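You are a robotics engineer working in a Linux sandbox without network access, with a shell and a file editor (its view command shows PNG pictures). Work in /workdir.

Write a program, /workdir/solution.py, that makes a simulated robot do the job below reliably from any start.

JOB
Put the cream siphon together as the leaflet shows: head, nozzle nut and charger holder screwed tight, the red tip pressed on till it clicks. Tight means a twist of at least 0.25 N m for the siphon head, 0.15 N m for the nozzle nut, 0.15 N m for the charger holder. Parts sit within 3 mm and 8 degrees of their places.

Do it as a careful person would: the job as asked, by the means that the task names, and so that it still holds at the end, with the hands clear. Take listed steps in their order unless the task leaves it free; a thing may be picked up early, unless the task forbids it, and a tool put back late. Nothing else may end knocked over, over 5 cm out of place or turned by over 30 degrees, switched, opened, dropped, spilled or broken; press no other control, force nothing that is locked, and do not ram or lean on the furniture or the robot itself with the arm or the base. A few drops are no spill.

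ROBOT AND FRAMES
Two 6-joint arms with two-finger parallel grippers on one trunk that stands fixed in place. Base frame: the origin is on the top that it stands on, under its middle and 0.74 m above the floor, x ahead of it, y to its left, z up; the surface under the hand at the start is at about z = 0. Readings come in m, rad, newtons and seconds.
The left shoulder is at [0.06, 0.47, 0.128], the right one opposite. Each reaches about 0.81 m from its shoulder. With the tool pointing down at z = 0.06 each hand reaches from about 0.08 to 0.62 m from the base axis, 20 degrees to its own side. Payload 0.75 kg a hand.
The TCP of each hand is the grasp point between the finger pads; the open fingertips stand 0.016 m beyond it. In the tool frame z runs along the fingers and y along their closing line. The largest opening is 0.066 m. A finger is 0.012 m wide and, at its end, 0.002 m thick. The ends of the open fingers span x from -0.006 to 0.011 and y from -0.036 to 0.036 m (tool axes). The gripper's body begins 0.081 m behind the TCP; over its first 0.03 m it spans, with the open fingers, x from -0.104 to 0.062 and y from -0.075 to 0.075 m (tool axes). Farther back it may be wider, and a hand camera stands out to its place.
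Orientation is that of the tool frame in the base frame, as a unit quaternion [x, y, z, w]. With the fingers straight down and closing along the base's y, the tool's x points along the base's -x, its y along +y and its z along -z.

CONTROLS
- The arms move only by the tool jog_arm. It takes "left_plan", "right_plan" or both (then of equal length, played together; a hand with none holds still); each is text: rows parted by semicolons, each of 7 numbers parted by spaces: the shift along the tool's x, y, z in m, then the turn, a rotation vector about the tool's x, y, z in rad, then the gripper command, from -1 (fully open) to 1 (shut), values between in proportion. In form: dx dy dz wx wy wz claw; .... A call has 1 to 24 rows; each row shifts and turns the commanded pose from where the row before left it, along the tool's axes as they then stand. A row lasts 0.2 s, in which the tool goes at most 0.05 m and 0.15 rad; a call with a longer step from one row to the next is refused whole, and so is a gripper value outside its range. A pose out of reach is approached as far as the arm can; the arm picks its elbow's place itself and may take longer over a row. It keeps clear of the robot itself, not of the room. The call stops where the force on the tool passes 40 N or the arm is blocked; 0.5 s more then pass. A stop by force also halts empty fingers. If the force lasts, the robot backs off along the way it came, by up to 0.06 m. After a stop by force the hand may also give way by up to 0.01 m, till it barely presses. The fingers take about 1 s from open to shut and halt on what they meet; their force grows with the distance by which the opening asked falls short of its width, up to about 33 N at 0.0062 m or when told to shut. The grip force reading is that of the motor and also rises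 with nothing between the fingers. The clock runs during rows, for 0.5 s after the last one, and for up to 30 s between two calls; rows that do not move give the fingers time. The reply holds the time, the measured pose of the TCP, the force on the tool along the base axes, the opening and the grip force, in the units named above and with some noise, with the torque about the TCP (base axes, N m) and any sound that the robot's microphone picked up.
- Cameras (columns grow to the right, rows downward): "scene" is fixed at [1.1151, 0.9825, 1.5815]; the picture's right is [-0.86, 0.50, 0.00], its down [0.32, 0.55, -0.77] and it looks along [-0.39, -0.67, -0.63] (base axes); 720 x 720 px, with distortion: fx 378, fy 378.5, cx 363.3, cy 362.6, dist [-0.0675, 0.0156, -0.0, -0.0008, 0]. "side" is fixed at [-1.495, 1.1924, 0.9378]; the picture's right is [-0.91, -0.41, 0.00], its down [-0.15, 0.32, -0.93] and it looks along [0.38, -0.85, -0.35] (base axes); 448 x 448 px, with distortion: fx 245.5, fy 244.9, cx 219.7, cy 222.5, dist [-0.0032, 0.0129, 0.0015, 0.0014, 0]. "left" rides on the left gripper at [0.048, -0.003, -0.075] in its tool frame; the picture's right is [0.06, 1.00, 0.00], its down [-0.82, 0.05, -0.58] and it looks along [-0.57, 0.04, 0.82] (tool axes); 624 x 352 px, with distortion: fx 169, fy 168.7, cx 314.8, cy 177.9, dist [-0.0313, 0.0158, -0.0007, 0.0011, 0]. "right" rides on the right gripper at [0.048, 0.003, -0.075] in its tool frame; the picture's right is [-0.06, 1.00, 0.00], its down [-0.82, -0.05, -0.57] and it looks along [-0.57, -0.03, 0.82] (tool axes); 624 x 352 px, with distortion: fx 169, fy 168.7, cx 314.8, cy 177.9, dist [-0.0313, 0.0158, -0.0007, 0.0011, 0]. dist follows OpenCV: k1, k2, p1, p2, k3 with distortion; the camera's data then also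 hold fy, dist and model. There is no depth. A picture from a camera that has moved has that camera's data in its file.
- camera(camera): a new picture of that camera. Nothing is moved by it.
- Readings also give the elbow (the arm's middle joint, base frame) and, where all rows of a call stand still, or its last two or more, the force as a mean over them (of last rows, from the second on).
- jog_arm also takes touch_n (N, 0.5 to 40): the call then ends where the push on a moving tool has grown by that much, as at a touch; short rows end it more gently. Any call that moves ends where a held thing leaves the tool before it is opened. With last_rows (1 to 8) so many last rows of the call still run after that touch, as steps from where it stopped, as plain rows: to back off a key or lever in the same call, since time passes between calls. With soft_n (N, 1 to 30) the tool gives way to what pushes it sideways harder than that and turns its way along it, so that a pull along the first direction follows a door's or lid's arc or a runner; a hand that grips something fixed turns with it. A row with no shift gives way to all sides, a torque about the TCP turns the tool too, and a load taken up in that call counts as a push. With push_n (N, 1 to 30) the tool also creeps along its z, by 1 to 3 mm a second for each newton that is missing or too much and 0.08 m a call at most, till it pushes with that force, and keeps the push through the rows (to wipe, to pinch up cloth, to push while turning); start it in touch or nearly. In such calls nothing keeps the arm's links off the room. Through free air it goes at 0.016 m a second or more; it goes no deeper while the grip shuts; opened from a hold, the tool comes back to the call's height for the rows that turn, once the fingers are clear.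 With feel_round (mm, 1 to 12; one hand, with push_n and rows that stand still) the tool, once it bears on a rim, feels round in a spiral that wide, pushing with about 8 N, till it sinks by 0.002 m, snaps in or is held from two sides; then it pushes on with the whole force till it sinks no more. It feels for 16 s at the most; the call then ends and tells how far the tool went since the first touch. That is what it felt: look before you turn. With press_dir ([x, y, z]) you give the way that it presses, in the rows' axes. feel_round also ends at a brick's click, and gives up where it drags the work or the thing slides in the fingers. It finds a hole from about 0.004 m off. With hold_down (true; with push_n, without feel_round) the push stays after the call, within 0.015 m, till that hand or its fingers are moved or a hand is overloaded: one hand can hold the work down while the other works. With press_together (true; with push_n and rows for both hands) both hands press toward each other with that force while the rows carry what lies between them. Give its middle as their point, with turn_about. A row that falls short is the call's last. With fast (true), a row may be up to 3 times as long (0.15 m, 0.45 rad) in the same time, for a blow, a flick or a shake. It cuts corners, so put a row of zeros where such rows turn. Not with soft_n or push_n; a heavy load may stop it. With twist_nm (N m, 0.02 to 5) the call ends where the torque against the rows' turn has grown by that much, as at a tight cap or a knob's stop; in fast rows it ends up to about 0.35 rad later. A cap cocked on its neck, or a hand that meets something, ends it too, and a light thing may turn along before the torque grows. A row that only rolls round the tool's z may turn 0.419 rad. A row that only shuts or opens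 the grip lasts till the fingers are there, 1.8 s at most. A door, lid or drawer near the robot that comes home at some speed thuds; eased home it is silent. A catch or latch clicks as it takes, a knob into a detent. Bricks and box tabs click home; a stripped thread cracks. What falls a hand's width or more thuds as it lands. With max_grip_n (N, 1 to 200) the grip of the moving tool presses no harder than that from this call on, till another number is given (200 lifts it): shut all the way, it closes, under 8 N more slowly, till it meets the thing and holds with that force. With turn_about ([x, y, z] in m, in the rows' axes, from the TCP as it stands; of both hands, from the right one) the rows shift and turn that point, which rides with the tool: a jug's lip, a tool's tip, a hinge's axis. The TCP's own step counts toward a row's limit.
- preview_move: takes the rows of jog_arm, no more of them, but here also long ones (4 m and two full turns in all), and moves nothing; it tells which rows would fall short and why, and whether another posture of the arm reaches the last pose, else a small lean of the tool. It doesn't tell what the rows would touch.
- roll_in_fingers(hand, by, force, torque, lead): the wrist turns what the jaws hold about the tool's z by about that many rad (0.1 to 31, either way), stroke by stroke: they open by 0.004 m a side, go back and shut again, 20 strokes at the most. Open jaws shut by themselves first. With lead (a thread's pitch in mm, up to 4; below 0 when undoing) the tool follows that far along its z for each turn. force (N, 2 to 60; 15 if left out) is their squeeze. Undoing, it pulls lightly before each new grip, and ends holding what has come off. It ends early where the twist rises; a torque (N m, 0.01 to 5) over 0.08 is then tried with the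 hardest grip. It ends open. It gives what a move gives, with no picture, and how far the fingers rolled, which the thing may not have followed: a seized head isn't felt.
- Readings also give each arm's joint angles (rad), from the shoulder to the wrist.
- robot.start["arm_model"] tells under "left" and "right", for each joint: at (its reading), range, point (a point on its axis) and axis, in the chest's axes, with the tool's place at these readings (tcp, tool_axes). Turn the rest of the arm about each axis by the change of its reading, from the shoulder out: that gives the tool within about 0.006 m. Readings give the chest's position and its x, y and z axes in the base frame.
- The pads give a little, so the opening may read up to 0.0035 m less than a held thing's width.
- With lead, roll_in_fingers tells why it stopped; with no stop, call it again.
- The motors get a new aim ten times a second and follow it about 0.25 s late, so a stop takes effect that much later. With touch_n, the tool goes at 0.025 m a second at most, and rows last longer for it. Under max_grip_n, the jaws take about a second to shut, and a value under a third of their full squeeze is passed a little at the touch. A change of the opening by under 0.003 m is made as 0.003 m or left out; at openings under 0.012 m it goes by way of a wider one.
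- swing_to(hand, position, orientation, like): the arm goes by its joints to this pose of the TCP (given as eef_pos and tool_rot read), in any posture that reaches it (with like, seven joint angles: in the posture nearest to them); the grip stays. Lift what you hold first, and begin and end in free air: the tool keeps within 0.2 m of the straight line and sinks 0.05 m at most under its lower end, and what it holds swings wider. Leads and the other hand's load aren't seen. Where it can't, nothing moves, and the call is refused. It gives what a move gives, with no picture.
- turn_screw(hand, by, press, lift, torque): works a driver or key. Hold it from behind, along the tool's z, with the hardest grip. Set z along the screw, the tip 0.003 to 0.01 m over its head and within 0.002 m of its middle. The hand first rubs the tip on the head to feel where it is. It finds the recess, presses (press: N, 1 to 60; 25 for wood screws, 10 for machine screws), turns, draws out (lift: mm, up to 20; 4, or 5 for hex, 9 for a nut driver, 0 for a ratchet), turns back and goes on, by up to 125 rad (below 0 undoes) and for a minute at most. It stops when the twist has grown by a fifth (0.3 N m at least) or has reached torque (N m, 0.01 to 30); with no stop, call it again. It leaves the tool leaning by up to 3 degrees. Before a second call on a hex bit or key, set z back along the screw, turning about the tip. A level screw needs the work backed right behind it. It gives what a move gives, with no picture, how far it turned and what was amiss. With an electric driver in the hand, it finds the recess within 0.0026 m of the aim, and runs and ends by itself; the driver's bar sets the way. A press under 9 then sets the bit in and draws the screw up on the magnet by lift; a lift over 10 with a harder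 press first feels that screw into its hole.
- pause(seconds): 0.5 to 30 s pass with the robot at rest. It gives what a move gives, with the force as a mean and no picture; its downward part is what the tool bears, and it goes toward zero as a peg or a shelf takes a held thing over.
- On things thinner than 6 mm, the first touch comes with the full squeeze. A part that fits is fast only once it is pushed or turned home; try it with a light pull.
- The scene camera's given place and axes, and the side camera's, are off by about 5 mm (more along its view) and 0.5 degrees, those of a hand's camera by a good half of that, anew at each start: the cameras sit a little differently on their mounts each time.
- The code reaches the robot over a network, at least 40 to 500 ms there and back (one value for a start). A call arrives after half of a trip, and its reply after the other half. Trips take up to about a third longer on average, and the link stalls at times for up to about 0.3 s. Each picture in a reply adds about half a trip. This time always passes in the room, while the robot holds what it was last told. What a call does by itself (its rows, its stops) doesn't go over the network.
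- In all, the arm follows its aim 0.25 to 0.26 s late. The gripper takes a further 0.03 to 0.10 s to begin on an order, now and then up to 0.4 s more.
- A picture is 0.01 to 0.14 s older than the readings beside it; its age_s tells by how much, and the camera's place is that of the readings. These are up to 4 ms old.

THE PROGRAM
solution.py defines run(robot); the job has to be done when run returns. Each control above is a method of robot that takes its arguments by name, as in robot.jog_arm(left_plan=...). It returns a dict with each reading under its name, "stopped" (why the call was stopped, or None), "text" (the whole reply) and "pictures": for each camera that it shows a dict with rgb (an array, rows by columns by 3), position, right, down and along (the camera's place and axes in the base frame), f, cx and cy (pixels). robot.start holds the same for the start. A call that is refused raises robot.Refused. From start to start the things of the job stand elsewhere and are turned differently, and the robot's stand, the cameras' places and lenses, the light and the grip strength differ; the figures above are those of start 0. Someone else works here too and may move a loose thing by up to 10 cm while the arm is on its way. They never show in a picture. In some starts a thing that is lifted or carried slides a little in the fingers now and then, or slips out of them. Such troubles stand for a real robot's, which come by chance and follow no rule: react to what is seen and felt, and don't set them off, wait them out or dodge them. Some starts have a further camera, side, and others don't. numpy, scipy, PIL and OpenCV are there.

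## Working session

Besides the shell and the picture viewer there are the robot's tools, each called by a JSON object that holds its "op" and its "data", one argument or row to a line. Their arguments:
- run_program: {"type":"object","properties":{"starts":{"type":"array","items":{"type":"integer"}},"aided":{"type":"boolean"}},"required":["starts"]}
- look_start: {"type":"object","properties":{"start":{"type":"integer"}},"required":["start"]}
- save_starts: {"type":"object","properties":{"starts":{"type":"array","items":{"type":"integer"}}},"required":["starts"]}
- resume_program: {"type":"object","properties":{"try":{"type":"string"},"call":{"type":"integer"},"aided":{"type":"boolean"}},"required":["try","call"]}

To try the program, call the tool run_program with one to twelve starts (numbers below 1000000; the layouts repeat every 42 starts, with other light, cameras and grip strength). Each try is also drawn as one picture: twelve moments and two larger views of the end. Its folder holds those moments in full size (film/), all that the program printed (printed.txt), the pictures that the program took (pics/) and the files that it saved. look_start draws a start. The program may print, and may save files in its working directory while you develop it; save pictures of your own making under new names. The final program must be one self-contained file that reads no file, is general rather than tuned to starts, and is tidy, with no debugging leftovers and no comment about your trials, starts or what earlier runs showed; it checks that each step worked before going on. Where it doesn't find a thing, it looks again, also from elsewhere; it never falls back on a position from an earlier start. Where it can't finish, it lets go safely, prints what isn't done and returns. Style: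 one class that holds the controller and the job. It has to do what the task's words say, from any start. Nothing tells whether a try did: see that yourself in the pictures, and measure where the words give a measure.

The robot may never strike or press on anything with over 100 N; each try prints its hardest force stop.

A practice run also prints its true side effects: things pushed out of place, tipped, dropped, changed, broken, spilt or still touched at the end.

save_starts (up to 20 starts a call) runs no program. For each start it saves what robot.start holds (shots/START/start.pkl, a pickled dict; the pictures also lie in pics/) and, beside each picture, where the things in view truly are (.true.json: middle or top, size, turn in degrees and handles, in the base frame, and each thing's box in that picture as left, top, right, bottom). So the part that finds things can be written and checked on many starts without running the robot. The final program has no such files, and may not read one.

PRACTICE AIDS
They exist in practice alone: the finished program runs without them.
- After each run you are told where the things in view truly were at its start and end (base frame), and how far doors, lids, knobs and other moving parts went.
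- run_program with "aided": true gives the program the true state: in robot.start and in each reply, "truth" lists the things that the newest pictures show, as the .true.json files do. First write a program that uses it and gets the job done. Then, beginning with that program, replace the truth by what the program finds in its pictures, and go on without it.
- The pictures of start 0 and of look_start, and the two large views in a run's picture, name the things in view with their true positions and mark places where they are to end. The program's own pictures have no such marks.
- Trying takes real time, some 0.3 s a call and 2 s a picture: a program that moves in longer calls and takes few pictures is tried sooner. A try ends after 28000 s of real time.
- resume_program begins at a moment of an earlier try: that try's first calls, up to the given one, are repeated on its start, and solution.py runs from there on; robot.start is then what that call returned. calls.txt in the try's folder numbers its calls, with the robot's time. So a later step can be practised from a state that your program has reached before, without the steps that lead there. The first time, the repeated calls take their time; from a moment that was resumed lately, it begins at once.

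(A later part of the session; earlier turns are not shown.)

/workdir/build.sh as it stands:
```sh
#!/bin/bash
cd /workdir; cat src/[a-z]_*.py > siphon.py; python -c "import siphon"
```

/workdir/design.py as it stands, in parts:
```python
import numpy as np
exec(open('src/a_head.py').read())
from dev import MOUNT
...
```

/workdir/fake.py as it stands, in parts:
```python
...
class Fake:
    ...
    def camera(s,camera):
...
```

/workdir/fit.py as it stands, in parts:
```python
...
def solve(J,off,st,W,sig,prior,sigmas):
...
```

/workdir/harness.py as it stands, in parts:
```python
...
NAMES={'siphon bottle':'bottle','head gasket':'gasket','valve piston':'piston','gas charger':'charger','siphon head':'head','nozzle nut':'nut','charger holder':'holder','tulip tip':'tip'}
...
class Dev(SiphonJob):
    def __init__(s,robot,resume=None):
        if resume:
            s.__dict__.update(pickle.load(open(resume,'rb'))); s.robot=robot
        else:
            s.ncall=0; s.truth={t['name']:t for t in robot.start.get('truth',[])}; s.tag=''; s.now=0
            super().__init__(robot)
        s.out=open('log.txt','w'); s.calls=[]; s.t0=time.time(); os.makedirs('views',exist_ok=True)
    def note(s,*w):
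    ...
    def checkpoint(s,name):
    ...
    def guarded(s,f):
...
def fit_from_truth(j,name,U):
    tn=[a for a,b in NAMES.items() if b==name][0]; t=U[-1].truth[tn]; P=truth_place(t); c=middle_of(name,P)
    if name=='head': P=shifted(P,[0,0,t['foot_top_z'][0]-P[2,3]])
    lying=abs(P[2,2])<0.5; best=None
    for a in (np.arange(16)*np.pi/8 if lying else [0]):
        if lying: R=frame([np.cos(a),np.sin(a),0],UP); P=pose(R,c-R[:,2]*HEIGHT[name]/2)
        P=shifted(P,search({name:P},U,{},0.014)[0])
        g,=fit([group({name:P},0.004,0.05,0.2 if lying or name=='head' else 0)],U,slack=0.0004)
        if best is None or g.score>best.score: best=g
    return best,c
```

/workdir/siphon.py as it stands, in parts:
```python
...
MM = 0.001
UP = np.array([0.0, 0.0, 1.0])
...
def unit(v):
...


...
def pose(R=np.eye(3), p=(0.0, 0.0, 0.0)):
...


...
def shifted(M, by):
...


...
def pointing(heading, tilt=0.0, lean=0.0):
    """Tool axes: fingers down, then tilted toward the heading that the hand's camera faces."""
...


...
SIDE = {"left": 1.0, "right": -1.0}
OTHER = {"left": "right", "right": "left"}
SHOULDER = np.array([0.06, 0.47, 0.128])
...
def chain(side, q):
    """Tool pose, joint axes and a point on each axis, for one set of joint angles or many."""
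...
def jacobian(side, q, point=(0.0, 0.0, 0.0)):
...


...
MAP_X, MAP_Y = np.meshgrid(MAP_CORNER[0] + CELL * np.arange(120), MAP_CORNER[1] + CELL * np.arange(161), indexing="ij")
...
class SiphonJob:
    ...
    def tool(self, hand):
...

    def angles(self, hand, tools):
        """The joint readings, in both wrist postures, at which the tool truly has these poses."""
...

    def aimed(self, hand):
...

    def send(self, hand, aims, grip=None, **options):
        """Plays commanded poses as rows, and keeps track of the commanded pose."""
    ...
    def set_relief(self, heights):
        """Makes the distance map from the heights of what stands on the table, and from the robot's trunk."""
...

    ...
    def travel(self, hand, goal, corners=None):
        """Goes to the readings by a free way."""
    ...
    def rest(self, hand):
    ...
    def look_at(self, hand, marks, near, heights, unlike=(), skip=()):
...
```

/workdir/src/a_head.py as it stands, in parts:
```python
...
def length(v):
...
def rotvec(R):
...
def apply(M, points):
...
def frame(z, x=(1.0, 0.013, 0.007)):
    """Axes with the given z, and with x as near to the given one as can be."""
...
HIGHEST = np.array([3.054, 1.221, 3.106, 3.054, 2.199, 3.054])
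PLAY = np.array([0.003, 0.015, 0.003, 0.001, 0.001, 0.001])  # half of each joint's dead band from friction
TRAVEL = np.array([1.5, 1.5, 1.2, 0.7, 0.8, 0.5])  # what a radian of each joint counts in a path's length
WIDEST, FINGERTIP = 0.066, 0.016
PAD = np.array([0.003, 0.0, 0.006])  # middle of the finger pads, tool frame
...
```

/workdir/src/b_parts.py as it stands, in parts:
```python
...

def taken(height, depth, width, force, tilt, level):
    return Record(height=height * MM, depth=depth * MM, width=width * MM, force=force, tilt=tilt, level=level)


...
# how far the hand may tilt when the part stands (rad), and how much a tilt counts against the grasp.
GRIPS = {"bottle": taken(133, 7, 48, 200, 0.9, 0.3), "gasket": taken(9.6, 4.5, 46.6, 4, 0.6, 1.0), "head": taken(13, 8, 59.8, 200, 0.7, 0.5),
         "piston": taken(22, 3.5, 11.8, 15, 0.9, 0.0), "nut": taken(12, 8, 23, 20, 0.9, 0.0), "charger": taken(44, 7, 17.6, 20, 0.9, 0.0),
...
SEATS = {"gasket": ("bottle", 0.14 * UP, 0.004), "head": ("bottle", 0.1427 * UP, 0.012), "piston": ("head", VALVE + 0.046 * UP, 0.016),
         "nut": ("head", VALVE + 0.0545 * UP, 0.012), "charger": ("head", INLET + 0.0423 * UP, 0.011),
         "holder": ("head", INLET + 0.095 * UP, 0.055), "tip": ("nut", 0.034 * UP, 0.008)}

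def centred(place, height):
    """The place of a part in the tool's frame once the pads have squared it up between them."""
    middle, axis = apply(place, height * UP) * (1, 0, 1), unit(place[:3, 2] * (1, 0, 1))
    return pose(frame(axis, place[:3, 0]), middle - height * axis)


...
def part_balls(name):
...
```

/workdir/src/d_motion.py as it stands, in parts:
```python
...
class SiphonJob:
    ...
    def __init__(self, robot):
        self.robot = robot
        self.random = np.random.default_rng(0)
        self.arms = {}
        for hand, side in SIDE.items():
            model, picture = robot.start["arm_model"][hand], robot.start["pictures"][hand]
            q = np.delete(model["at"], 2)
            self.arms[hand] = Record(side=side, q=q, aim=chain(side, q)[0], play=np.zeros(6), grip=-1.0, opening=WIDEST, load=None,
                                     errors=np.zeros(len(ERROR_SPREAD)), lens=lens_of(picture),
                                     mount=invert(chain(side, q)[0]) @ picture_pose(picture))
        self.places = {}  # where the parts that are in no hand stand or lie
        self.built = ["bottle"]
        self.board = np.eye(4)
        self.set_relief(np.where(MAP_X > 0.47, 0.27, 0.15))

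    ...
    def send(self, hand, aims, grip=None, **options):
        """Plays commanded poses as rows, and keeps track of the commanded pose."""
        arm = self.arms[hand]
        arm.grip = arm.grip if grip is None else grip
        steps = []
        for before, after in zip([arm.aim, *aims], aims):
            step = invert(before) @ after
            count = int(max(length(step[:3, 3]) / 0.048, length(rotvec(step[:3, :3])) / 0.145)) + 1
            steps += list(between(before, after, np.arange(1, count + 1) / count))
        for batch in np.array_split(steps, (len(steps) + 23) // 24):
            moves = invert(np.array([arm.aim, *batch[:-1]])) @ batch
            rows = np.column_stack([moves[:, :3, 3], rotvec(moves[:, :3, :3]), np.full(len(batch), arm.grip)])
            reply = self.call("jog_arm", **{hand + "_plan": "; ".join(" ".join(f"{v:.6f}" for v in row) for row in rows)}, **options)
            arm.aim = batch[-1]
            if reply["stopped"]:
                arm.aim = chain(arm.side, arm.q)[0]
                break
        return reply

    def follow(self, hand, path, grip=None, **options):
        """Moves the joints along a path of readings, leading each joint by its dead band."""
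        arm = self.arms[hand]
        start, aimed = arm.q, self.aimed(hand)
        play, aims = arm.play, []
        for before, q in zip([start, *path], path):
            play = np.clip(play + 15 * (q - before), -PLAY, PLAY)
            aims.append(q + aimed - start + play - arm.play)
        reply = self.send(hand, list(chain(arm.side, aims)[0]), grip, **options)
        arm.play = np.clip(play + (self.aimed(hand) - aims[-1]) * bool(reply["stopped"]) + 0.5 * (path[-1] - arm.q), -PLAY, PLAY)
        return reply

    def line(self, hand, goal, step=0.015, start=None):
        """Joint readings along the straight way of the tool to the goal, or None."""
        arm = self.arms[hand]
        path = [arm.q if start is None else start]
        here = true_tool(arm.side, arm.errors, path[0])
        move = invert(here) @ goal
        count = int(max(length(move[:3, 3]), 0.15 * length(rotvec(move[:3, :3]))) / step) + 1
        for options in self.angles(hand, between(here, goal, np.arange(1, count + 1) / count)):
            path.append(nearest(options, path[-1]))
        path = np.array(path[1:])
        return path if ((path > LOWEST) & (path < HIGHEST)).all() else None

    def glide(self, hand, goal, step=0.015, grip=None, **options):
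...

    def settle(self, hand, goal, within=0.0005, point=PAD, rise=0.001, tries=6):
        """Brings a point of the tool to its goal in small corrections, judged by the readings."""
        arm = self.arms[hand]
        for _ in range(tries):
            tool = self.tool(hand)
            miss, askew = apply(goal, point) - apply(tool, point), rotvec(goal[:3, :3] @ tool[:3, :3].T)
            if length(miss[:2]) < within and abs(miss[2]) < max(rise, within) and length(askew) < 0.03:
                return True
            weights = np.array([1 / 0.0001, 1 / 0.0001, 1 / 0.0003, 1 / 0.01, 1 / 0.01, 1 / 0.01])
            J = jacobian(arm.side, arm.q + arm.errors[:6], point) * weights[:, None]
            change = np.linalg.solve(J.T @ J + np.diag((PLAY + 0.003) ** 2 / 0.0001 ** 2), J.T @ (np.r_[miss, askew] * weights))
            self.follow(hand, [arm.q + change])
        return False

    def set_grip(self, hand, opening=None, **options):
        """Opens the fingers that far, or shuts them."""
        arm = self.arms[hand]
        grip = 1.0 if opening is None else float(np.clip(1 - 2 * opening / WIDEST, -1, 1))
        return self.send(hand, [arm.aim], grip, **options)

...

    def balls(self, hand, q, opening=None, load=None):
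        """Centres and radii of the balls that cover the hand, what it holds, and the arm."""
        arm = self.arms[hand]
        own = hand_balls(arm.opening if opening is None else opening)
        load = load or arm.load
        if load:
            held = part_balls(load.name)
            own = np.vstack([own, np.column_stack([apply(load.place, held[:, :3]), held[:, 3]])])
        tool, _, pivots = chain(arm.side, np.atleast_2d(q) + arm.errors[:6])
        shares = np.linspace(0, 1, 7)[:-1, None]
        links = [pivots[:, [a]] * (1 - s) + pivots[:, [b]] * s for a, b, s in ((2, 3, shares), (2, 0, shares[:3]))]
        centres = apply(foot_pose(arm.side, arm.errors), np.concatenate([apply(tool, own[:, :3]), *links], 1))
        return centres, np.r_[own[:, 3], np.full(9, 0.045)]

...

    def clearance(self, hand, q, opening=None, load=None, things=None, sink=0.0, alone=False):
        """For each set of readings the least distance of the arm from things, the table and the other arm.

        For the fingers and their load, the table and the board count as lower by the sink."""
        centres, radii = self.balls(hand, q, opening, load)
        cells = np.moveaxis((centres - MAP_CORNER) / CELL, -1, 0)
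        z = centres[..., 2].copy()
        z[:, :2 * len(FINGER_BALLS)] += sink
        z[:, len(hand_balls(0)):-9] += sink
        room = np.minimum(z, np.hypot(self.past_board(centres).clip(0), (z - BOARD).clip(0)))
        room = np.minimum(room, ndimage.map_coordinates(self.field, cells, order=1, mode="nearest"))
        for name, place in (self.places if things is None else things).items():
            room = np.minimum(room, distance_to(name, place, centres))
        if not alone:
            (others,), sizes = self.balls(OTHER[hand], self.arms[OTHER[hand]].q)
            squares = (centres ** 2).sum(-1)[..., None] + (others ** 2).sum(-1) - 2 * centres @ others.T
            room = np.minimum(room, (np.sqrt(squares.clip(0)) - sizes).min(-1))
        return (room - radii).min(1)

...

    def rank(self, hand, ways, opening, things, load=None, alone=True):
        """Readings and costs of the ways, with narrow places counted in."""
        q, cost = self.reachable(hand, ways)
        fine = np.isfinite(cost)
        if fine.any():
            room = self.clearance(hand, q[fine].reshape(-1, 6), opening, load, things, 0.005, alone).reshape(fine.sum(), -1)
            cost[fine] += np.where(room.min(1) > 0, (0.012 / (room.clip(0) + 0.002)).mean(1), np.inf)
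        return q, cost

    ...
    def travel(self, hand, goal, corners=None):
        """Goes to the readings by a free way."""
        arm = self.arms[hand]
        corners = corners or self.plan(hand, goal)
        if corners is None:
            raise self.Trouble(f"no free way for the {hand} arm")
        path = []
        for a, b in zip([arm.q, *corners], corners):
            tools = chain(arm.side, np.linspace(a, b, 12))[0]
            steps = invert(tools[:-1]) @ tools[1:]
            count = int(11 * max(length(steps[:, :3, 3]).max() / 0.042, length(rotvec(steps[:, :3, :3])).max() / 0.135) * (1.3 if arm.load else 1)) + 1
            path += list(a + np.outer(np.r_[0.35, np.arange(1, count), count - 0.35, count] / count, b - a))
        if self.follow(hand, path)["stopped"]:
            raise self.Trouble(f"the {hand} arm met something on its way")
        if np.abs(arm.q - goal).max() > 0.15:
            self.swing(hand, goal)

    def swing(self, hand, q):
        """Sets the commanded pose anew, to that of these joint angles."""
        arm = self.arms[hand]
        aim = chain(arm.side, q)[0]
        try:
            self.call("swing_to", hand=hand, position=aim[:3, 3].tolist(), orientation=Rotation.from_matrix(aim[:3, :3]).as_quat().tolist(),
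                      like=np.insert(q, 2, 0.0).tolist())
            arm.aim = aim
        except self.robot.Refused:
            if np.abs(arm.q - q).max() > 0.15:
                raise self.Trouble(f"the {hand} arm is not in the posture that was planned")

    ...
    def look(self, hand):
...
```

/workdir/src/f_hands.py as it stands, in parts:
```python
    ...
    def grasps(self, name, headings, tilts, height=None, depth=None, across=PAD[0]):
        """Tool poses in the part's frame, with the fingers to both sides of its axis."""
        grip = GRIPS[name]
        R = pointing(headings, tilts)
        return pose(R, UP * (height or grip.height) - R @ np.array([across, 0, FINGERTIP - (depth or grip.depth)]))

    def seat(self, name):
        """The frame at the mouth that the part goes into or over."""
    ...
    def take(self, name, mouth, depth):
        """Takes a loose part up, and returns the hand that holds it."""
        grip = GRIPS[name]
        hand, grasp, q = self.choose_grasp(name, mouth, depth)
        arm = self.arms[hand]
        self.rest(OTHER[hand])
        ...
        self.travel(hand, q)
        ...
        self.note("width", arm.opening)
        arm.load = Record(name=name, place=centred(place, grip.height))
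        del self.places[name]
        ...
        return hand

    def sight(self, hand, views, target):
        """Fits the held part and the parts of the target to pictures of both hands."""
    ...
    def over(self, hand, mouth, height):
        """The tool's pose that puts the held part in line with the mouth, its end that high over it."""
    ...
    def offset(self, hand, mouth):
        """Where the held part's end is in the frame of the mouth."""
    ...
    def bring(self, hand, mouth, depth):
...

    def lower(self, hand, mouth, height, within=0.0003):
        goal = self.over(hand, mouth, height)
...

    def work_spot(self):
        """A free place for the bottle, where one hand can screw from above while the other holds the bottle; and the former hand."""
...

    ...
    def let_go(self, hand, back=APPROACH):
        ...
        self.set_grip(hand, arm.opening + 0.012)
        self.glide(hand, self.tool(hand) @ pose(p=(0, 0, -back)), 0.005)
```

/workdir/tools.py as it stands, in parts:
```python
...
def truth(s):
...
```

View /workdir/v/a.png

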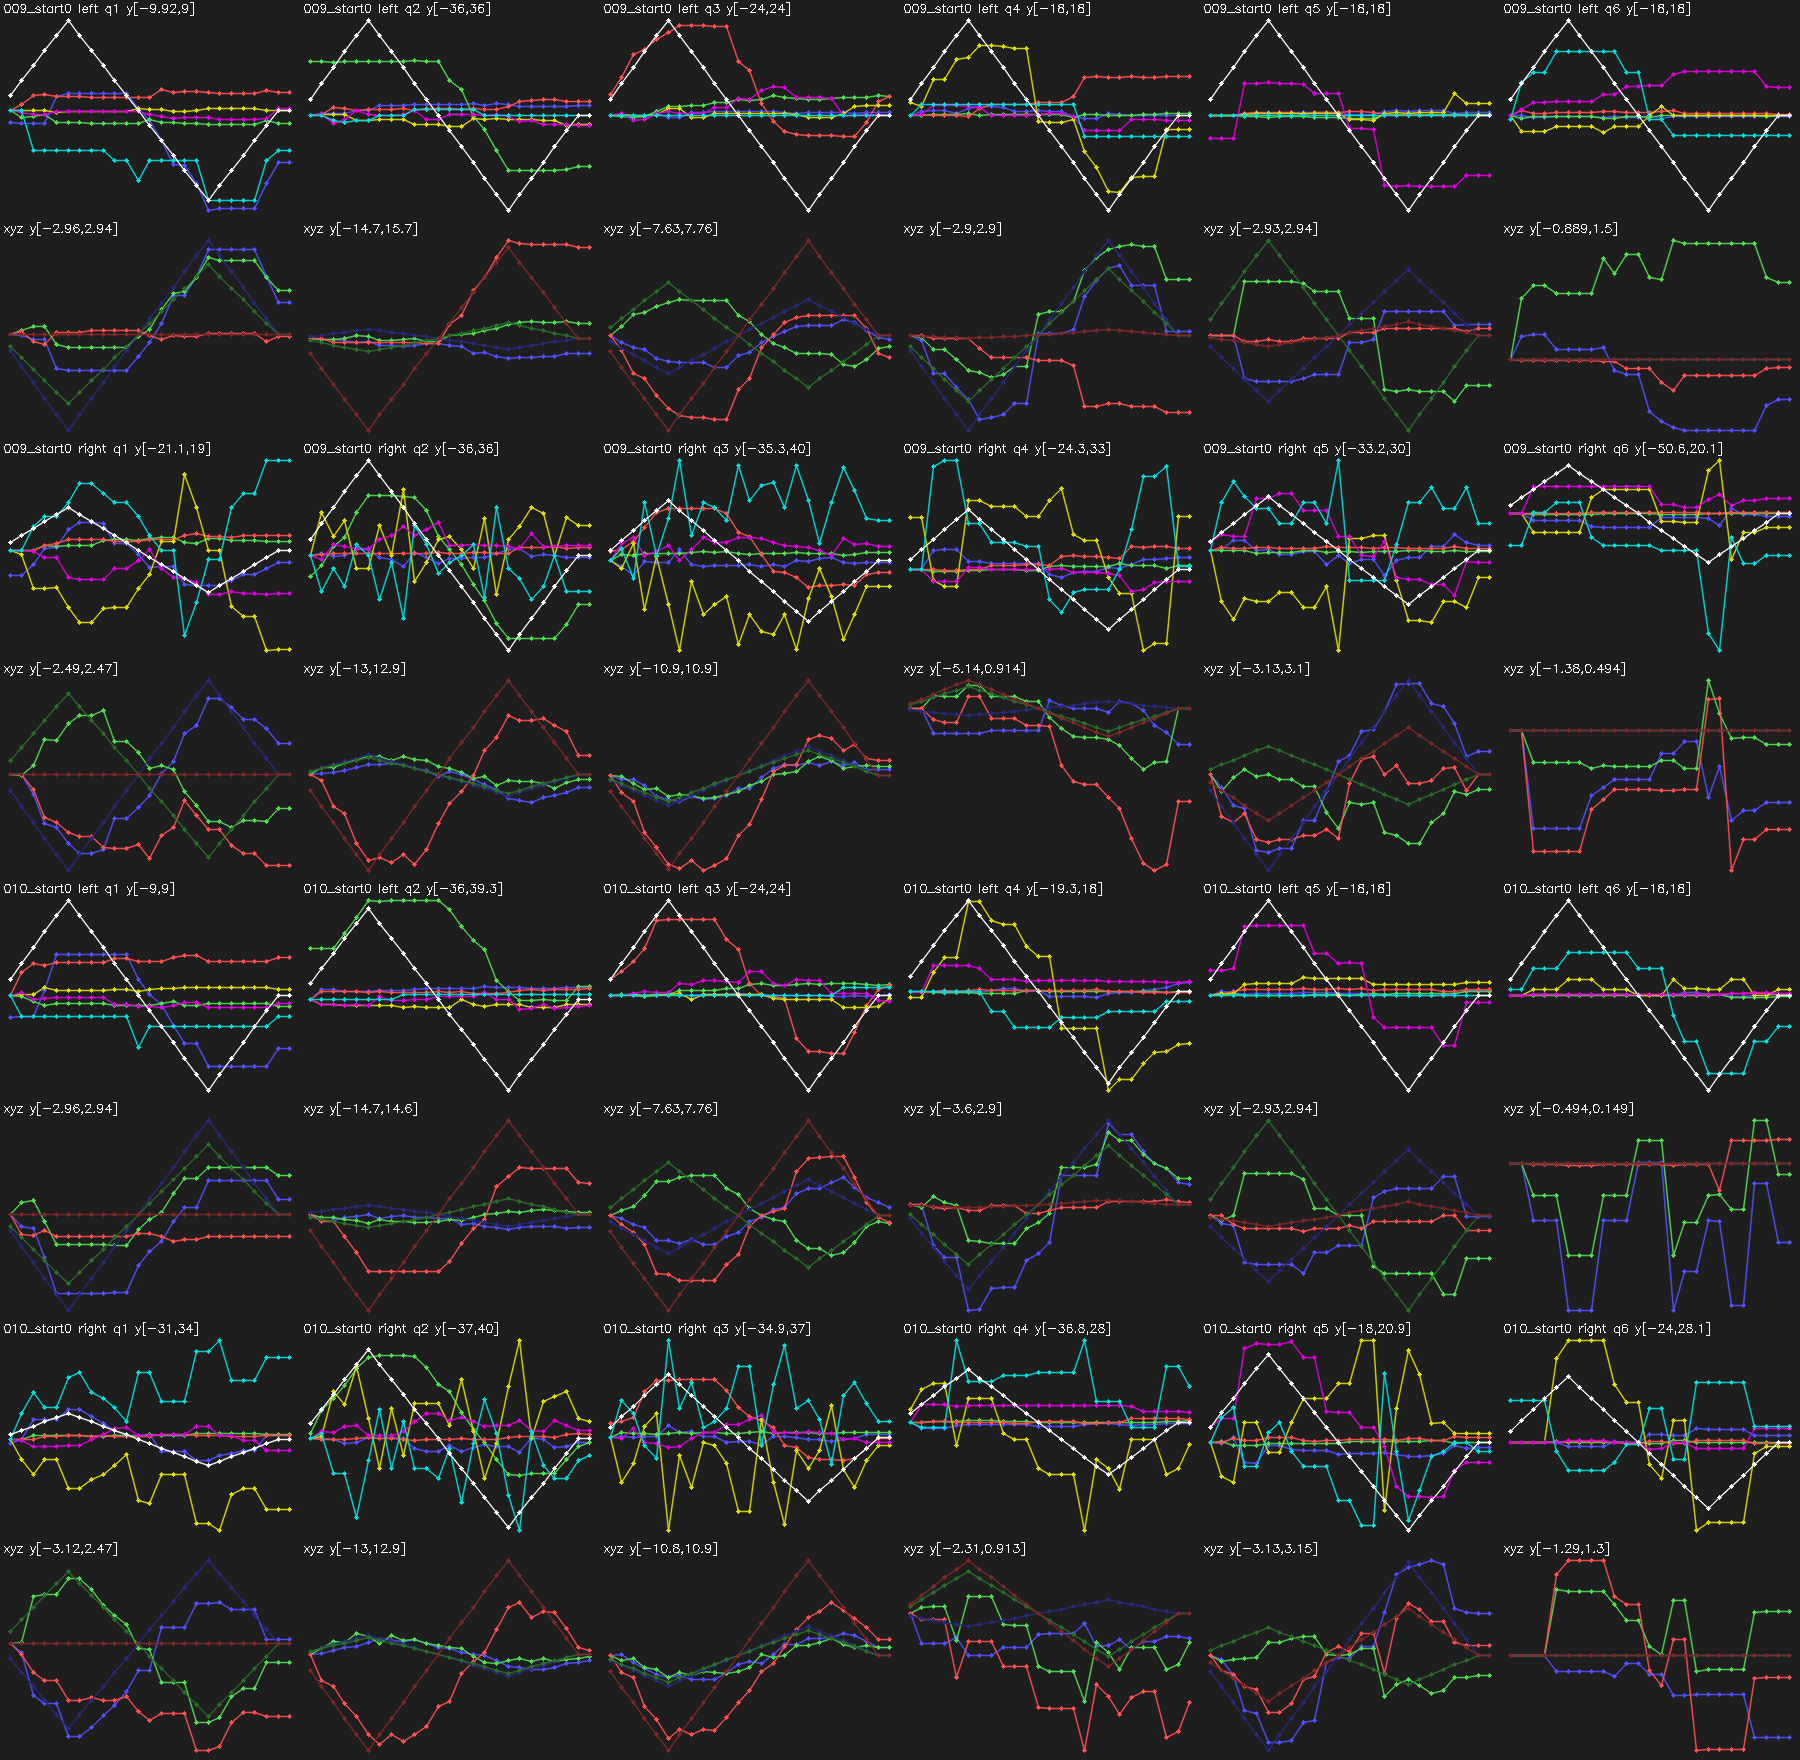

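```bash
cd /workdir && cat > solution.py <<'E'
import sys; sys.path.insert(0,'/workdir')
from harness import *
def run(robot):
    j=Dev(robot)
    def job():
        j.set_relief(MAP_X*0)
        for hand,spot in (('left',(0.3,-0.14,0.2,0.6,0.1,0)),('right',(0.3,0.08,0.22,1.1,1.5,0)),('right',(0.28,-0.05,0.22,0.3,1.1,0))):
            arm=j.arms[hand]; j.rest(OTHER[hand]); o=j.angles(hand,pose(pointing(-SIDE[hand]*spot[3],spot[4]),(spot[0],-SIDE[hand]*spot[1],spot[2]))); j.travel(hand,o[np.abs(o[:,3]).argmin()])
            base=j.aimed(hand).copy(); B=chain(arm.side,base)[0]; j.note(hand,base,arm.q)
            side=unit(np.cross(UP,B[:3,3]-SHOULDER*(1,arm.side,1)))
            down=np.linalg.solve(jacobian(arm.side,base),[0,0,-1,0,0,0]); j.note('down',down)
            sg=np.where(np.abs(down)>0.1,np.sign(down),1)
            Z=lambda z,s=0:shifted(B,UP*z*MM+side*s*MM)
            ways={'A':[Z(8),Z(8),Z(4),Z(0)],'B':[Z(8),chain(arm.side,base-sg*[.009,.02,.02,.01,.014,0])[0],chain(arm.side,base-sg*[.009,.02,.02,.01,.014,0])[0],Z(0)],
                  'C':[Z(22,5),Z(22,5),Z(16,3),Z(10),Z(5),Z(0)],'D':[Z(22,5),Z(22,5)]+[Z(z,max(0,z-10)*.4) for z in range(20,-1,-2)]}
            for name,way in ways.items():
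                P=[];Q=[]
                for k in range(12):
                    j.send(hand,way); P.append(j.tool(hand)[:3,3]-B[:3,3]); j.send(hand,[Z(-4)]); Q.append(j.tool(hand)[:3,3]-B[:3,3])
                P=np.array(P[1:])*1000; Q=np.array(Q[1:])*1000
                j.note(name,'mean',P.mean(0).round(2),'sd',P.std(0).round(2),'then',(Q-P).mean(0).round(2),'sd',(Q-P).std(0).round(2),'end sd',Q.std(0).round(2))
            j.send(hand,[B])
    j.guarded(job)
E
```

```text
(no output)
```

{"op": "run_program", "data": {
  "starts": [0,3],
  "aided": true
}}

```text
start 0: the program ran to its end; ended at 502 s after 297 calls; force stops 0; side effects: none; picture: runs/011_start0/film.png
truly, at the start (base frame, m): siphon bottle middle [0.345, 0.006, 0.08], turned 127.0 degrees; head gasket middle [0.459, 0.153, 0.016], turned -120.0 degrees; valve piston middle [0.177, 0.066, 0.013], turned 128.0 degrees; gas charger middle [0.367, -0.209, 0.042], turned -59.0 degrees; siphon head middle [0.236, 0.008, 0.033], turned -165.0 degrees; nozzle nut middle [0.22, -0.08, 0.022], turned -169.0 degrees; charger holder middle [0.347, -0.087, 0.024], turned -78.0 degrees; tulip tip middle [0.17, -0.073, 0.019], turned -107.0 degrees; siphon parts board middle [0.302, -0.035, 0.014], turned -106.0 degrees; siphon leaflet middle [0.597, -0.032, 0.133], turned -100.0 degrees
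truly, at the end (base frame, m): siphon bottle middle [0.345, 0.006, 0.08], turned 127.0 degrees; head gasket middle [0.459, 0.153, 0.016], turned -120.0 degrees; valve piston middle [0.177, 0.066, 0.013], turned 128.0 degrees; gas charger middle [0.367, -0.209, 0.042], turned -59.0 degrees; siphon head middle [0.236, 0.008, 0.033], turned -165.0 degrees; nozzle nut middle [0.22, -0.08, 0.022], turned -169.0 degrees; charger holder middle [0.347, -0.087, 0.024], turned -78.0 degrees; tulip tip middle [0.17, -0.073, 0.019], turned -107.0 degrees; siphon parts board middle [0.302, -0.035, 0.014], turned -106.0 degrees; green staff t-shirt middle [0.458, 0.451, 0.04], its own corners (two of the hem, then the upper outer ends) [[0.504, 0.334, 0.002], [0.343, 0.486, 0.002], [0.345, 0.468, 0.019], [0.51, 0.444, 0.001]], the middle of its top edge [0.395, 0.518, 0.011], 14% lying open; siphon leaflet middle [0.597, -0.032, 0.133], turned -100.0 degrees

start 3: the program ran to its end; ended at 463 s after 296 calls; force stops 0; side effects: none; picture: runs/011_start3/film.png
truly, at the start (base frame, m): siphon bottle middle [0.376, -0.114, 0.08], turned 14.0 degrees; head gasket middle [0.183, 0.063, 0.016], turned -107.0 degrees; valve piston middle [0.119, -0.141, 0.023], turned -97.0 degrees; gas charger middle [0.253, -0.24, 0.042], turned 90.0 degrees; siphon head middle [0.395, 0.21, 0.033], turned -112.0 degrees; nozzle nut middle [0.177, -0.063, 0.021], turned -11.0 degrees; charger holder middle [0.34, -0.222, 0.023], turned -5.0 degrees; tulip tip middle [0.104, -0.21, 0.019], turned -112.0 degrees; siphon parts board middle [0.297, -0.016, 0.014], turned -107.0 degrees; siphon leaflet middle [0.562, -0.092, 0.133], turned -104.0 degrees
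truly, at the end (base frame, m): siphon bottle middle [0.376, -0.114, 0.08], turned 14.0 degrees; head gasket middle [0.183, 0.063, 0.016], turned -107.0 degrees; gas charger middle [0.253, -0.24, 0.042], turned 90.0 degrees; siphon head middle [0.395, 0.21, 0.033], turned -112.0 degrees; nozzle nut middle [0.177, -0.063, 0.021], turned -11.0 degrees; charger holder middle [0.34, -0.222, 0.023], turned -5.0 degrees; tulip tip middle [0.104, -0.21, 0.019], turned -112.0 degrees; siphon parts board middle [0.297, -0.016, 0.014], turned -107.0 degrees; siphon leaflet middle [0.562, -0.092, 0.133], turned -104.0 degrees; green staff t-shirt middle [0.462, 0.397, 0.04], its own corners (two of the hem, then the upper outer ends) [[0.499, 0.277, 0.002], [0.35, 0.441, 0.002], [0.352, 0.423, 0.019], [0.514, 0.387, 0.001]], the middle of its top edge [0.405, 0.469, 0.011], 14% lying open
```

```bash
cd /workdir && cat runs/011_start*/log.txt
```

```text
[2 5s cpu1] left [ 0.9563  0.088   1.5433 -0.0369  1.404   0.3619] [ 0.9547  0.1088  1.5359 -0.0302  1.4095  0.363 ]
[2 5s cpu1] down [ 0.      0.2026  3.0788 -0.0204 -3.2792  0.1228]
[26 39s cpu1] A mean [ 1.14 -1.95 -4.68] sd [0.38 0.32 0.86] then [ 0.16 -0.12 -3.25] sd [0.23 0.19 0.48] end sd [0.28 0.28 0.73]
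[50 72s cpu1] B mean [2.82 0.62 0.07] sd [0.67 0.52 1.06] then [-0.32 -0.55 -3.02] sd [0.35 0.39 0.86] end sd [0.55 0.37 0.73]
[74 111s cpu1] C mean [ 1.39 -0.63  0.33] sd [0.37 0.49 0.7 ] then [ 0.1  -0.28 -3.11] sd [0.34 0.25 0.6 ] end sd [0.31 0.51 0.6 ]
[98 166s cpu1] D mean [ 2.67 -0.3  -1.42] sd [0.87 0.51 0.92] then [ 0.08 -0.08 -3.14] sd [0.27 0.35 0.98] end sd [0.83 0.49 0.95]
[101 174s cpu1] right [ 1.2066  0.3339  1.8213  0.1751 -0.5027 -0.1406] [ 1.2042  0.3245  1.834   0.175  -0.4961 -0.148 ]
[101 174s cpu1] down [-0.      1.8064  1.0742 -0.9128 -2.8365  1.0417]
[125 207s cpu1] A mean [ 0.13  0.38 -1.57] sd [0.29 0.57 0.72] then [-0.09  0.25  1.93] sd [0.18 0.13 0.42] end sd [0.38 0.61 0.76]
[149 241s cpu1] B mean [0.8  3.19 2.02] sd [0.73 0.43 0.86] then [-0.57 -0.29  0.08] sd [0.29 0.44 1.  ] end sd [0.69 0.52 1.23]
[173 279s cpu1] C mean [-3.65  3.8   5.33] sd [0.53 0.47 1.43] then [ 0.14 -0.3  -1.53] sd [0.25 0.36 1.38] end sd [0.6  0.59 0.37]
[197 334s cpu1] D mean [-4.84  3.51  4.87] sd [0.35 0.23 1.03] then [ 0.2  -0.21 -2.8 ] sd [0.24 0.46 0.57] end sd [0.33 0.36 0.67]
[200 340s cpu1] right [ 1.4356  0.1075  1.8361 -1.2311  1.0296  1.7427] [ 1.4331  0.1461  1.8354 -1.2182  1.0261  1.733 ]
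[200 340s cpu1] down [ 0.      1.194   1.9947 -1.807  -1.0623  3.5078]
[224 374s cpu1] A mean [  0.18   0.41 -13.34] sd [0.35 0.41 0.71] then [-0.05  0.37 -0.57] sd [0.21 0.45 0.71] end sd [0.38 0.38 0.51]
[248 407s cpu1] B mean [-0.42  0.01 -7.92] sd [0.82 0.48 1.02] then [-0.35  0.15 -1.2 ] sd [0.39 0.32 0.67] end sd [0.77 0.47 1.29]
[272 445s cpu2] C mean [-2.75  1.35 -7.73] sd [0.3  0.43 0.85] then [ 0.02 -0.51 -2.01] sd [0.26 0.36 0.68] end sd [0.23 0.56 1.03]
[296 500s cpu2] D mean [-3.4  -0.13 -9.23] sd [0.5  0.76 0.67] then [ 0.   -0.44 -1.72] sd [0.19 0.36 0.52] end sd [0.6  0.84 0.98]
[297 501s cpu2] END wall 421.8
[2 5s cpu1] left [ 0.9563  0.088   1.5428 -0.0337  1.4051  0.3627] [ 0.961   0.1049  1.5362 -0.0315  1.4082  0.372 ]
[2 5s cpu1] down [-0.      0.2012  3.0805 -0.0185 -3.2799  0.112 ]
[26 35s cpu1] A mean [ 0.72 -1.5  -3.07] sd [0.31 0.4  0.86] then [ 0.07 -0.13 -3.52] sd [0.27 0.39 0.72] end sd [0.24 0.36 0.78]
[50 65s cpu1] B mean [ 1.06 -0.16  2.38] sd [0.36 0.33 0.86] then [-0.17 -0.37 -3.48] sd [0.27 0.26 0.49] end sd [0.37 0.29 0.79]
[74 100s cpu1] C mean [-0.06 -0.15 -0.18] sd [0.61 0.66 1.44] then [-0.19 -0.07 -3.53] sd [0.36 0.3  0.48] end sd [0.54 0.57 1.33]
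[98 153s cpu1] D mean [ 0.45  0.9  -3.85] sd [0.4  0.48 1.08] then [-0.14  0.04 -3.29] sd [0.28 0.31 0.6 ] end sd [0.42 0.46 1.15]
[101 161s cpu1] right [ 1.1973  0.3303  1.8221  0.1802 -0.507  -0.1525] [ 1.1941  0.3212  1.827   0.187  -0.485  -0.162 ]
[101 161s cpu1] down [ 0.      1.7989  1.0879 -0.9313 -2.84    1.0653]
[125 192s cpu1] A mean [ 1.34 -0.73 -2.93] sd [0.62 0.41 1.29] then [-0.01  0.11  2.15] sd [0.16 0.25 0.66] end sd [0.53 0.46 1.33]
[149 222s cpu1] B mean [ 2.31 -0.06 -0.88] sd [0.44 0.43 1.02] then [-0.54 -0.27  0.44] sd [0.51 0.4  1.07] end sd [0.72 0.53 1.25]
[173 258s cpu1] C mean [-0.29  1.06  3.9 ] sd [0.54 0.25 0.98] then [-0.12 -0.6  -1.49] sd [0.25 0.47 0.82] end sd [0.64 0.36 0.46]
[197 309s cpu1] D mean [0.69 1.04 2.45] sd [0.48 0.31 1.  ] then [-0.   -0.55 -0.91] sd [0.24 0.43 1.03] end sd [0.65 0.27 0.43]
[199 315s cpu1] right [ 1.4401  0.0797  1.8458 -1.2317  1.0347  1.7491] [ 1.435   0.1078  1.8431 -1.232   1.0281  1.747 ]
[199 315s cpu1] down [-0.      1.1389  2.0786 -1.8026 -1.0703  3.5294]
[223 345s cpu1] A mean [ 1.9   0.68 -8.49] sd [0.2  0.37 0.69] then [ 0.11 -0.11 -0.7 ] sd [0.24 0.34 0.86] end sd [0.18 0.22 0.34]
[247 376s cpu1] B mean [ 4.57 -1.85 -4.26] sd [0.45 0.42 1.06] then [-0.06 -0.17 -1.28] sd [0.19 0.28 0.91] end sd [0.41 0.44 1.04]
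[271 410s cpu1] C mean [ 1.75 -0.34 -3.42] sd [0.26 0.33 0.58] then [ 0.14 -0.63 -1.84] sd [0.19 0.41 0.73] end sd [0.23 0.33 0.63]
[295 462s cpu2] D mean [ 1.81  0.58 -2.05] sd [0.38 0.61 0.76] then [ 0.1  -0.45 -1.73] sd [0.26 0.35 0.53] end sd [0.34 0.66 0.86]
[296 463s cpu2] END wall 384.1
```

```bash
cd /workdir && python - <<'E'
s=open('src/d_motion.py').read()
s=s.replace("def balls(self, hand, q, opening=None, load=None):","def balls(self, hand, q, opening=None, loaded=True):").replace('''        load = load or arm.load
        if load:
            held = part_balls(load.name)
            own = np.vstack([own, np.column_stack([apply(load.place, held[:, :3]), held[:, 3]])])''','''        if loaded and arm.load:
            held = part_balls(arm.load.name)
            own = np.vstack([own, np.column_stack([apply(arm.load.place, held[:, :3]), held[:, 3]])])''')
s=s.replace("opening=None, load=None, things","opening=None, loaded=True, things").replace("self.balls(hand, q, opening, load)","self.balls(hand, q, opening, loaded)")
s=s.replace("things, load=None, alone=True)","things, alone=True)").replace("opening, load, things, 0.005","opening, False, things, 0.005")
old=s[s.index("    def follow(self"):s.index("    def line(self")]
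s=s.replace(old,'''    def follow(self, hand, path, grip=None, hop=0.0, **options):
        """Moves the joints along a path of readings, leading each joint by its dead band.

        The arm ignores the least changes of its aim, unless they come with a hop."""
        arm = self.arms[hand]
        start, aimed = arm.q, self.aimed(hand)
        play, aims = arm.play, []
        for before, q in zip([start, *path], path):
            play = np.clip(play + 8 * (q - before), -PLAY, PLAY)
            aims.append(q + aimed - start + play - arm.play)
        aims, arm.play = list(chain(arm.side, aims)[0]), play
        return self.send(hand, [shifted(aims[0], hop * UP)] * bool(hop) + aims, grip, **options)

''')
old=s[s.index("    def settle(self"):s.index("    def set_grip(self")]
s=s.replace(old,'''    def settle(self, hand, goal, within=0.0005, point=PAD, rise=0.001, tries=8):
        """Brings a point of the tool to its goal in small corrections, judged by the readings."""
        arm = self.arms[hand]
        for _ in range(tries):
            tool = self.tool(hand)
            miss, askew = apply(goal, point) - apply(tool, point), rotvec(goal[:3, :3] @ tool[:3, :3].T)
            self.note("   settle", (miss * 1000).round(1), (askew * 1000).round())
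            if length(miss[:2]) < within and abs(miss[2]) < rise and length(askew) < 0.035:
                return True
            miss[2] -= np.clip(miss[2], -rise / 2, rise / 2)
            weights = 1 / np.array([0.0001, 0.0001, 0.0002, 0.01, 0.01, 0.01])
            J = jacobian(arm.side, arm.q + arm.errors[:6], point) * weights[:, None]
            change = np.linalg.solve(J.T @ J + np.diag([1e4, 1e5, 1e4, 3e3, 3e3, 1e3]), J.T @ (np.r_[miss, askew] * weights))
            self.follow(hand, [arm.q + 0.8 * change], hop=0.002)
        return False

''')
s=s.replace('''        path = []
        for a, b in zip([arm.q, *corners], corners):''','''        if arm.strained:
            self.swing(hand, arm.q)
        path = []
        for a, b in zip([arm.q, *corners], corners):''')
s=s.replace("            arm.aim = aim\n","            arm.aim, arm.play, arm.strained = aim, np.zeros(6), False\n")
s=s.replace("opening=WIDEST, load=None,\n","opening=WIDEST, load=None,\n                                     strained=False,\n")
s=s.replace("                arm.aim = chain(arm.side, arm.q)[0]\n","                arm.aim, arm.play, arm.strained = chain(arm.side, arm.q)[0], np.zeros(6), True\n")
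open('src/d_motion.py','w').write(s)
s=open('src/a_head.py').read()
s=s.replace("PLAY = np.array([0.003, 0.015, 0.003, 0.001, 0.001, 0.001])","PLAY = np.array([0.0015, 0.016, 0.006, 0.001, 0.001, 0.001])")
open('src/a_head.py','w').write(s)
s=open('src/b_parts.py').read()
s=s.replace('''def taken(height, depth, width, force, tilt, level):
    return Record(height=height * MM, depth=depth * MM, width=width * MM, force=force, tilt=tilt, level=level)''','''def taken(height, depth, width, force, tilt, level, aside=0.0):
    return Record(height=height * MM, depth=depth * MM, width=width * MM, force=force, tilt=tilt, level=level, aside=aside * MM)''')
s=s.replace('taken(9.6, 4.5, 46.6, 4, 0.6, 1.0)','taken(9.6, 3.6, 8, 8, 0.6, 1.0, 19.3)')
s=s.replace('''def centred(place, height):''','''def centred(place, grip):''').replace('''    middle, axis = apply(place, height * UP) * (1, 0, 1), unit(place[:3, 2] * (1, 0, 1))
    return pose(frame(axis, place[:3, 0]), middle - height * axis)''','''    middle, axis = apply(place, grip.height * UP), unit(place[:3, 2] * (1, 0, 1))
    middle[1] = np.sign(middle[1]) * grip.aside
    return pose(frame(axis, place[:3, 0]), middle - grip.height * axis)''')
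open('src/b_parts.py','w').write(s)
s=open('src/f_hands.py').read()
s=s.replace("np.array([across, 0, FINGERTIP","np.array([across, grip.aside, FINGERTIP").replace("centred(place, grip.height)","centred(place, grip)")
old=s[s.index("    def lower(self"):s.index("    def work_spot(self")]
s=s.replace(old,'''    def lower(self, hand, mouth, height, within=0.0004):
        """Brings the held part in line with the mouth, that high over it, coming from above."""
        if self.offset(hand, mouth)[2] > height + 0.004:
            self.glide(hand, self.over(hand, mouth, height + 0.002), 0.004)
        done = self.settle(hand, self.over(hand, mouth, height), within, self.arms[hand].load.place[:3, 3], 0.0015)
        self.note("lowered", height * 1000, done, self.offset(hand, mouth) * 1000)

    def sink(self, hand, mouth, depth, step=0.003):
        """Lowers the held part step by step till it is that deep in the mouth or rests on something, and tells how deep it got."""
        arm = self.arms[hand]
        height, behind, easy = self.offset(hand, mouth)[2], 0.0, (arm.aim, arm.play)
        while height > 0.0005 - depth and behind < 0.0045:
            asked = min(step, height + depth + 0.001)
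            reply = self.glide(hand, self.over(hand, mouth, height - asked), 0.004)
            gained = height - self.offset(hand, mouth)[2]
            height, behind = height - gained, max(0.0, behind + asked - 1.5 * gained)
            if behind < 0.003:
                easy = (arm.aim, arm.play)
            self.note("   sink", self.offset(hand, mouth) * 1000, behind * 1000, reply[hand + "_ft_force"])
        if behind >= 0.003:
            self.send(hand, [easy[0]])
            arm.play = easy[1]
        return -height

''')
s=s.replace('''        self.glide(hand, self.tool(hand) @ pose(p=(0, 0, -back)), 0.005)
''','''        goal = self.tool(hand) @ pose(p=(0, 0, -back))
        self.glide(hand, goal, 0.005)
        self.settle(hand, goal, 0.005, rise=0.008)
        arm.strained = True
''')
open('src/f_hands.py','w').write(s)
s=open('harness.py').read()
s=s.replace("s.robot=robot\n","s.robot=robot\n            for a in s.arms.values(): a.strained=True\n",1)
open('harness.py','w').write(s)
E
./build.sh; cat > solution.py <<'E'
import sys; sys.path.insert(0,'/workdir')
from harness import *
def put(j,name,target,extra=0.0):
    j.tag=name; depth=SEATS[name][2]
    hand=j.take(name,j.seat(name),depth); j.look(hand); j.checkpoint(name+'_up')
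    j.bring(hand,j.seat(name),depth); own=j.look(hand); m=j.seat(name)
    marks=apply(m,np.outer([-0.01,0,0.02,0.04],UP))
    v=j.look_at(OTHER[hand],marks,0.11,(0.15,0.6),[own.camera[:3,3]],skip=j.built); j.note('eye',v.camera[:3,3]-m[:3,3])
    for h in (0.010,0.003,0.002):
        j.sight(hand,[j.look(hand),j.look(OTHER[hand])],target); j.note('offset',j.offset(hand,j.seat(name))*1000)
        j.lower(hand,j.seat(name),h)
    j.checkpoint(name+'_over')
    j.note('sunk',j.sink(hand,j.seat(name),depth+extra)); j.look(hand); j.look(OTHER[hand]); j.checkpoint(name+'_in')
    j.let_go(hand); j.look(hand); j.look(OTHER[hand]); j.built.append(name)
    j.note([ (t['name'],t['centre'],t['tilt'],t['foot_top_z']) for t in j.truth.values() if NAMES.get(t['name']) in j.built]); j.checkpoint(name)
def run(robot):
    j=Dev(robot,'/workdir/runs/008_start0/cp_bottle.pkl')
    def job():
        put(j,'gasket',['bottle'],0.001)
        put(j,'head',['bottle'],0.012)
    j.guarded(job)
E
```

```text
(no output)
```

{"op": "resume_program", "data": {
  "try": "008_start0",
  "call": 133,
  "aided": true
}}

```text
start 0: the program ran to its end; ended at 463 s after 104 calls; force stops 0; side effects: none; picture: runs/012_start0/film.png
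truly, at the start (base frame, m): siphon bottle middle [0.345, 0.006, 0.08], turned 127.0 degrees; head gasket middle [0.459, 0.153, 0.016], turned -120.0 degrees; valve piston middle [0.177, 0.066, 0.013], turned 128.0 degrees; gas charger middle [0.367, -0.209, 0.042], turned -59.0 degrees; siphon head middle [0.236, 0.008, 0.033], turned -165.0 degrees; nozzle nut middle [0.22, -0.08, 0.022], turned -169.0 degrees; charger holder middle [0.347, -0.087, 0.024], turned -78.0 degrees; tulip tip middle [0.17, -0.073, 0.019], turned -107.0 degrees; siphon parts board middle [0.302, -0.035, 0.014], turned -106.0 degrees; siphon leaflet middle [0.597, -0.032, 0.133], turned -100.0 degrees
truly, at the end (base frame, m): siphon bottle middle [0.312, 0.138, 0.08], turned 128.0 degrees; valve piston middle [0.177, 0.066, 0.013], turned 128.0 degrees; gas charger middle [0.367, -0.209, 0.042], turned -59.0 degrees; siphon head middle [0.322, 0.135, 0.167], turned 165.0 degrees; charger holder middle [0.348, -0.091, 0.023], turned -81.0 degrees; tulip tip middle [0.166, -0.073, 0.019], turned 175.0 degrees; siphon parts board middle [0.302, -0.035, 0.014], turned -106.0 degrees; siphon leaflet middle [0.597, -0.032, 0.133], turned -100.0 degrees; green staff t-shirt middle [0.458, 0.451, 0.04], its own corners (two of the hem, then the upper outer ends) [[0.504, 0.334, 0.002], [0.343, 0.486, 0.002], [0.345, 0.468, 0.019], [0.51, 0.444, 0.001]], the middle of its top edge [0.395, 0.518, 0.011], 14% lying open
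```

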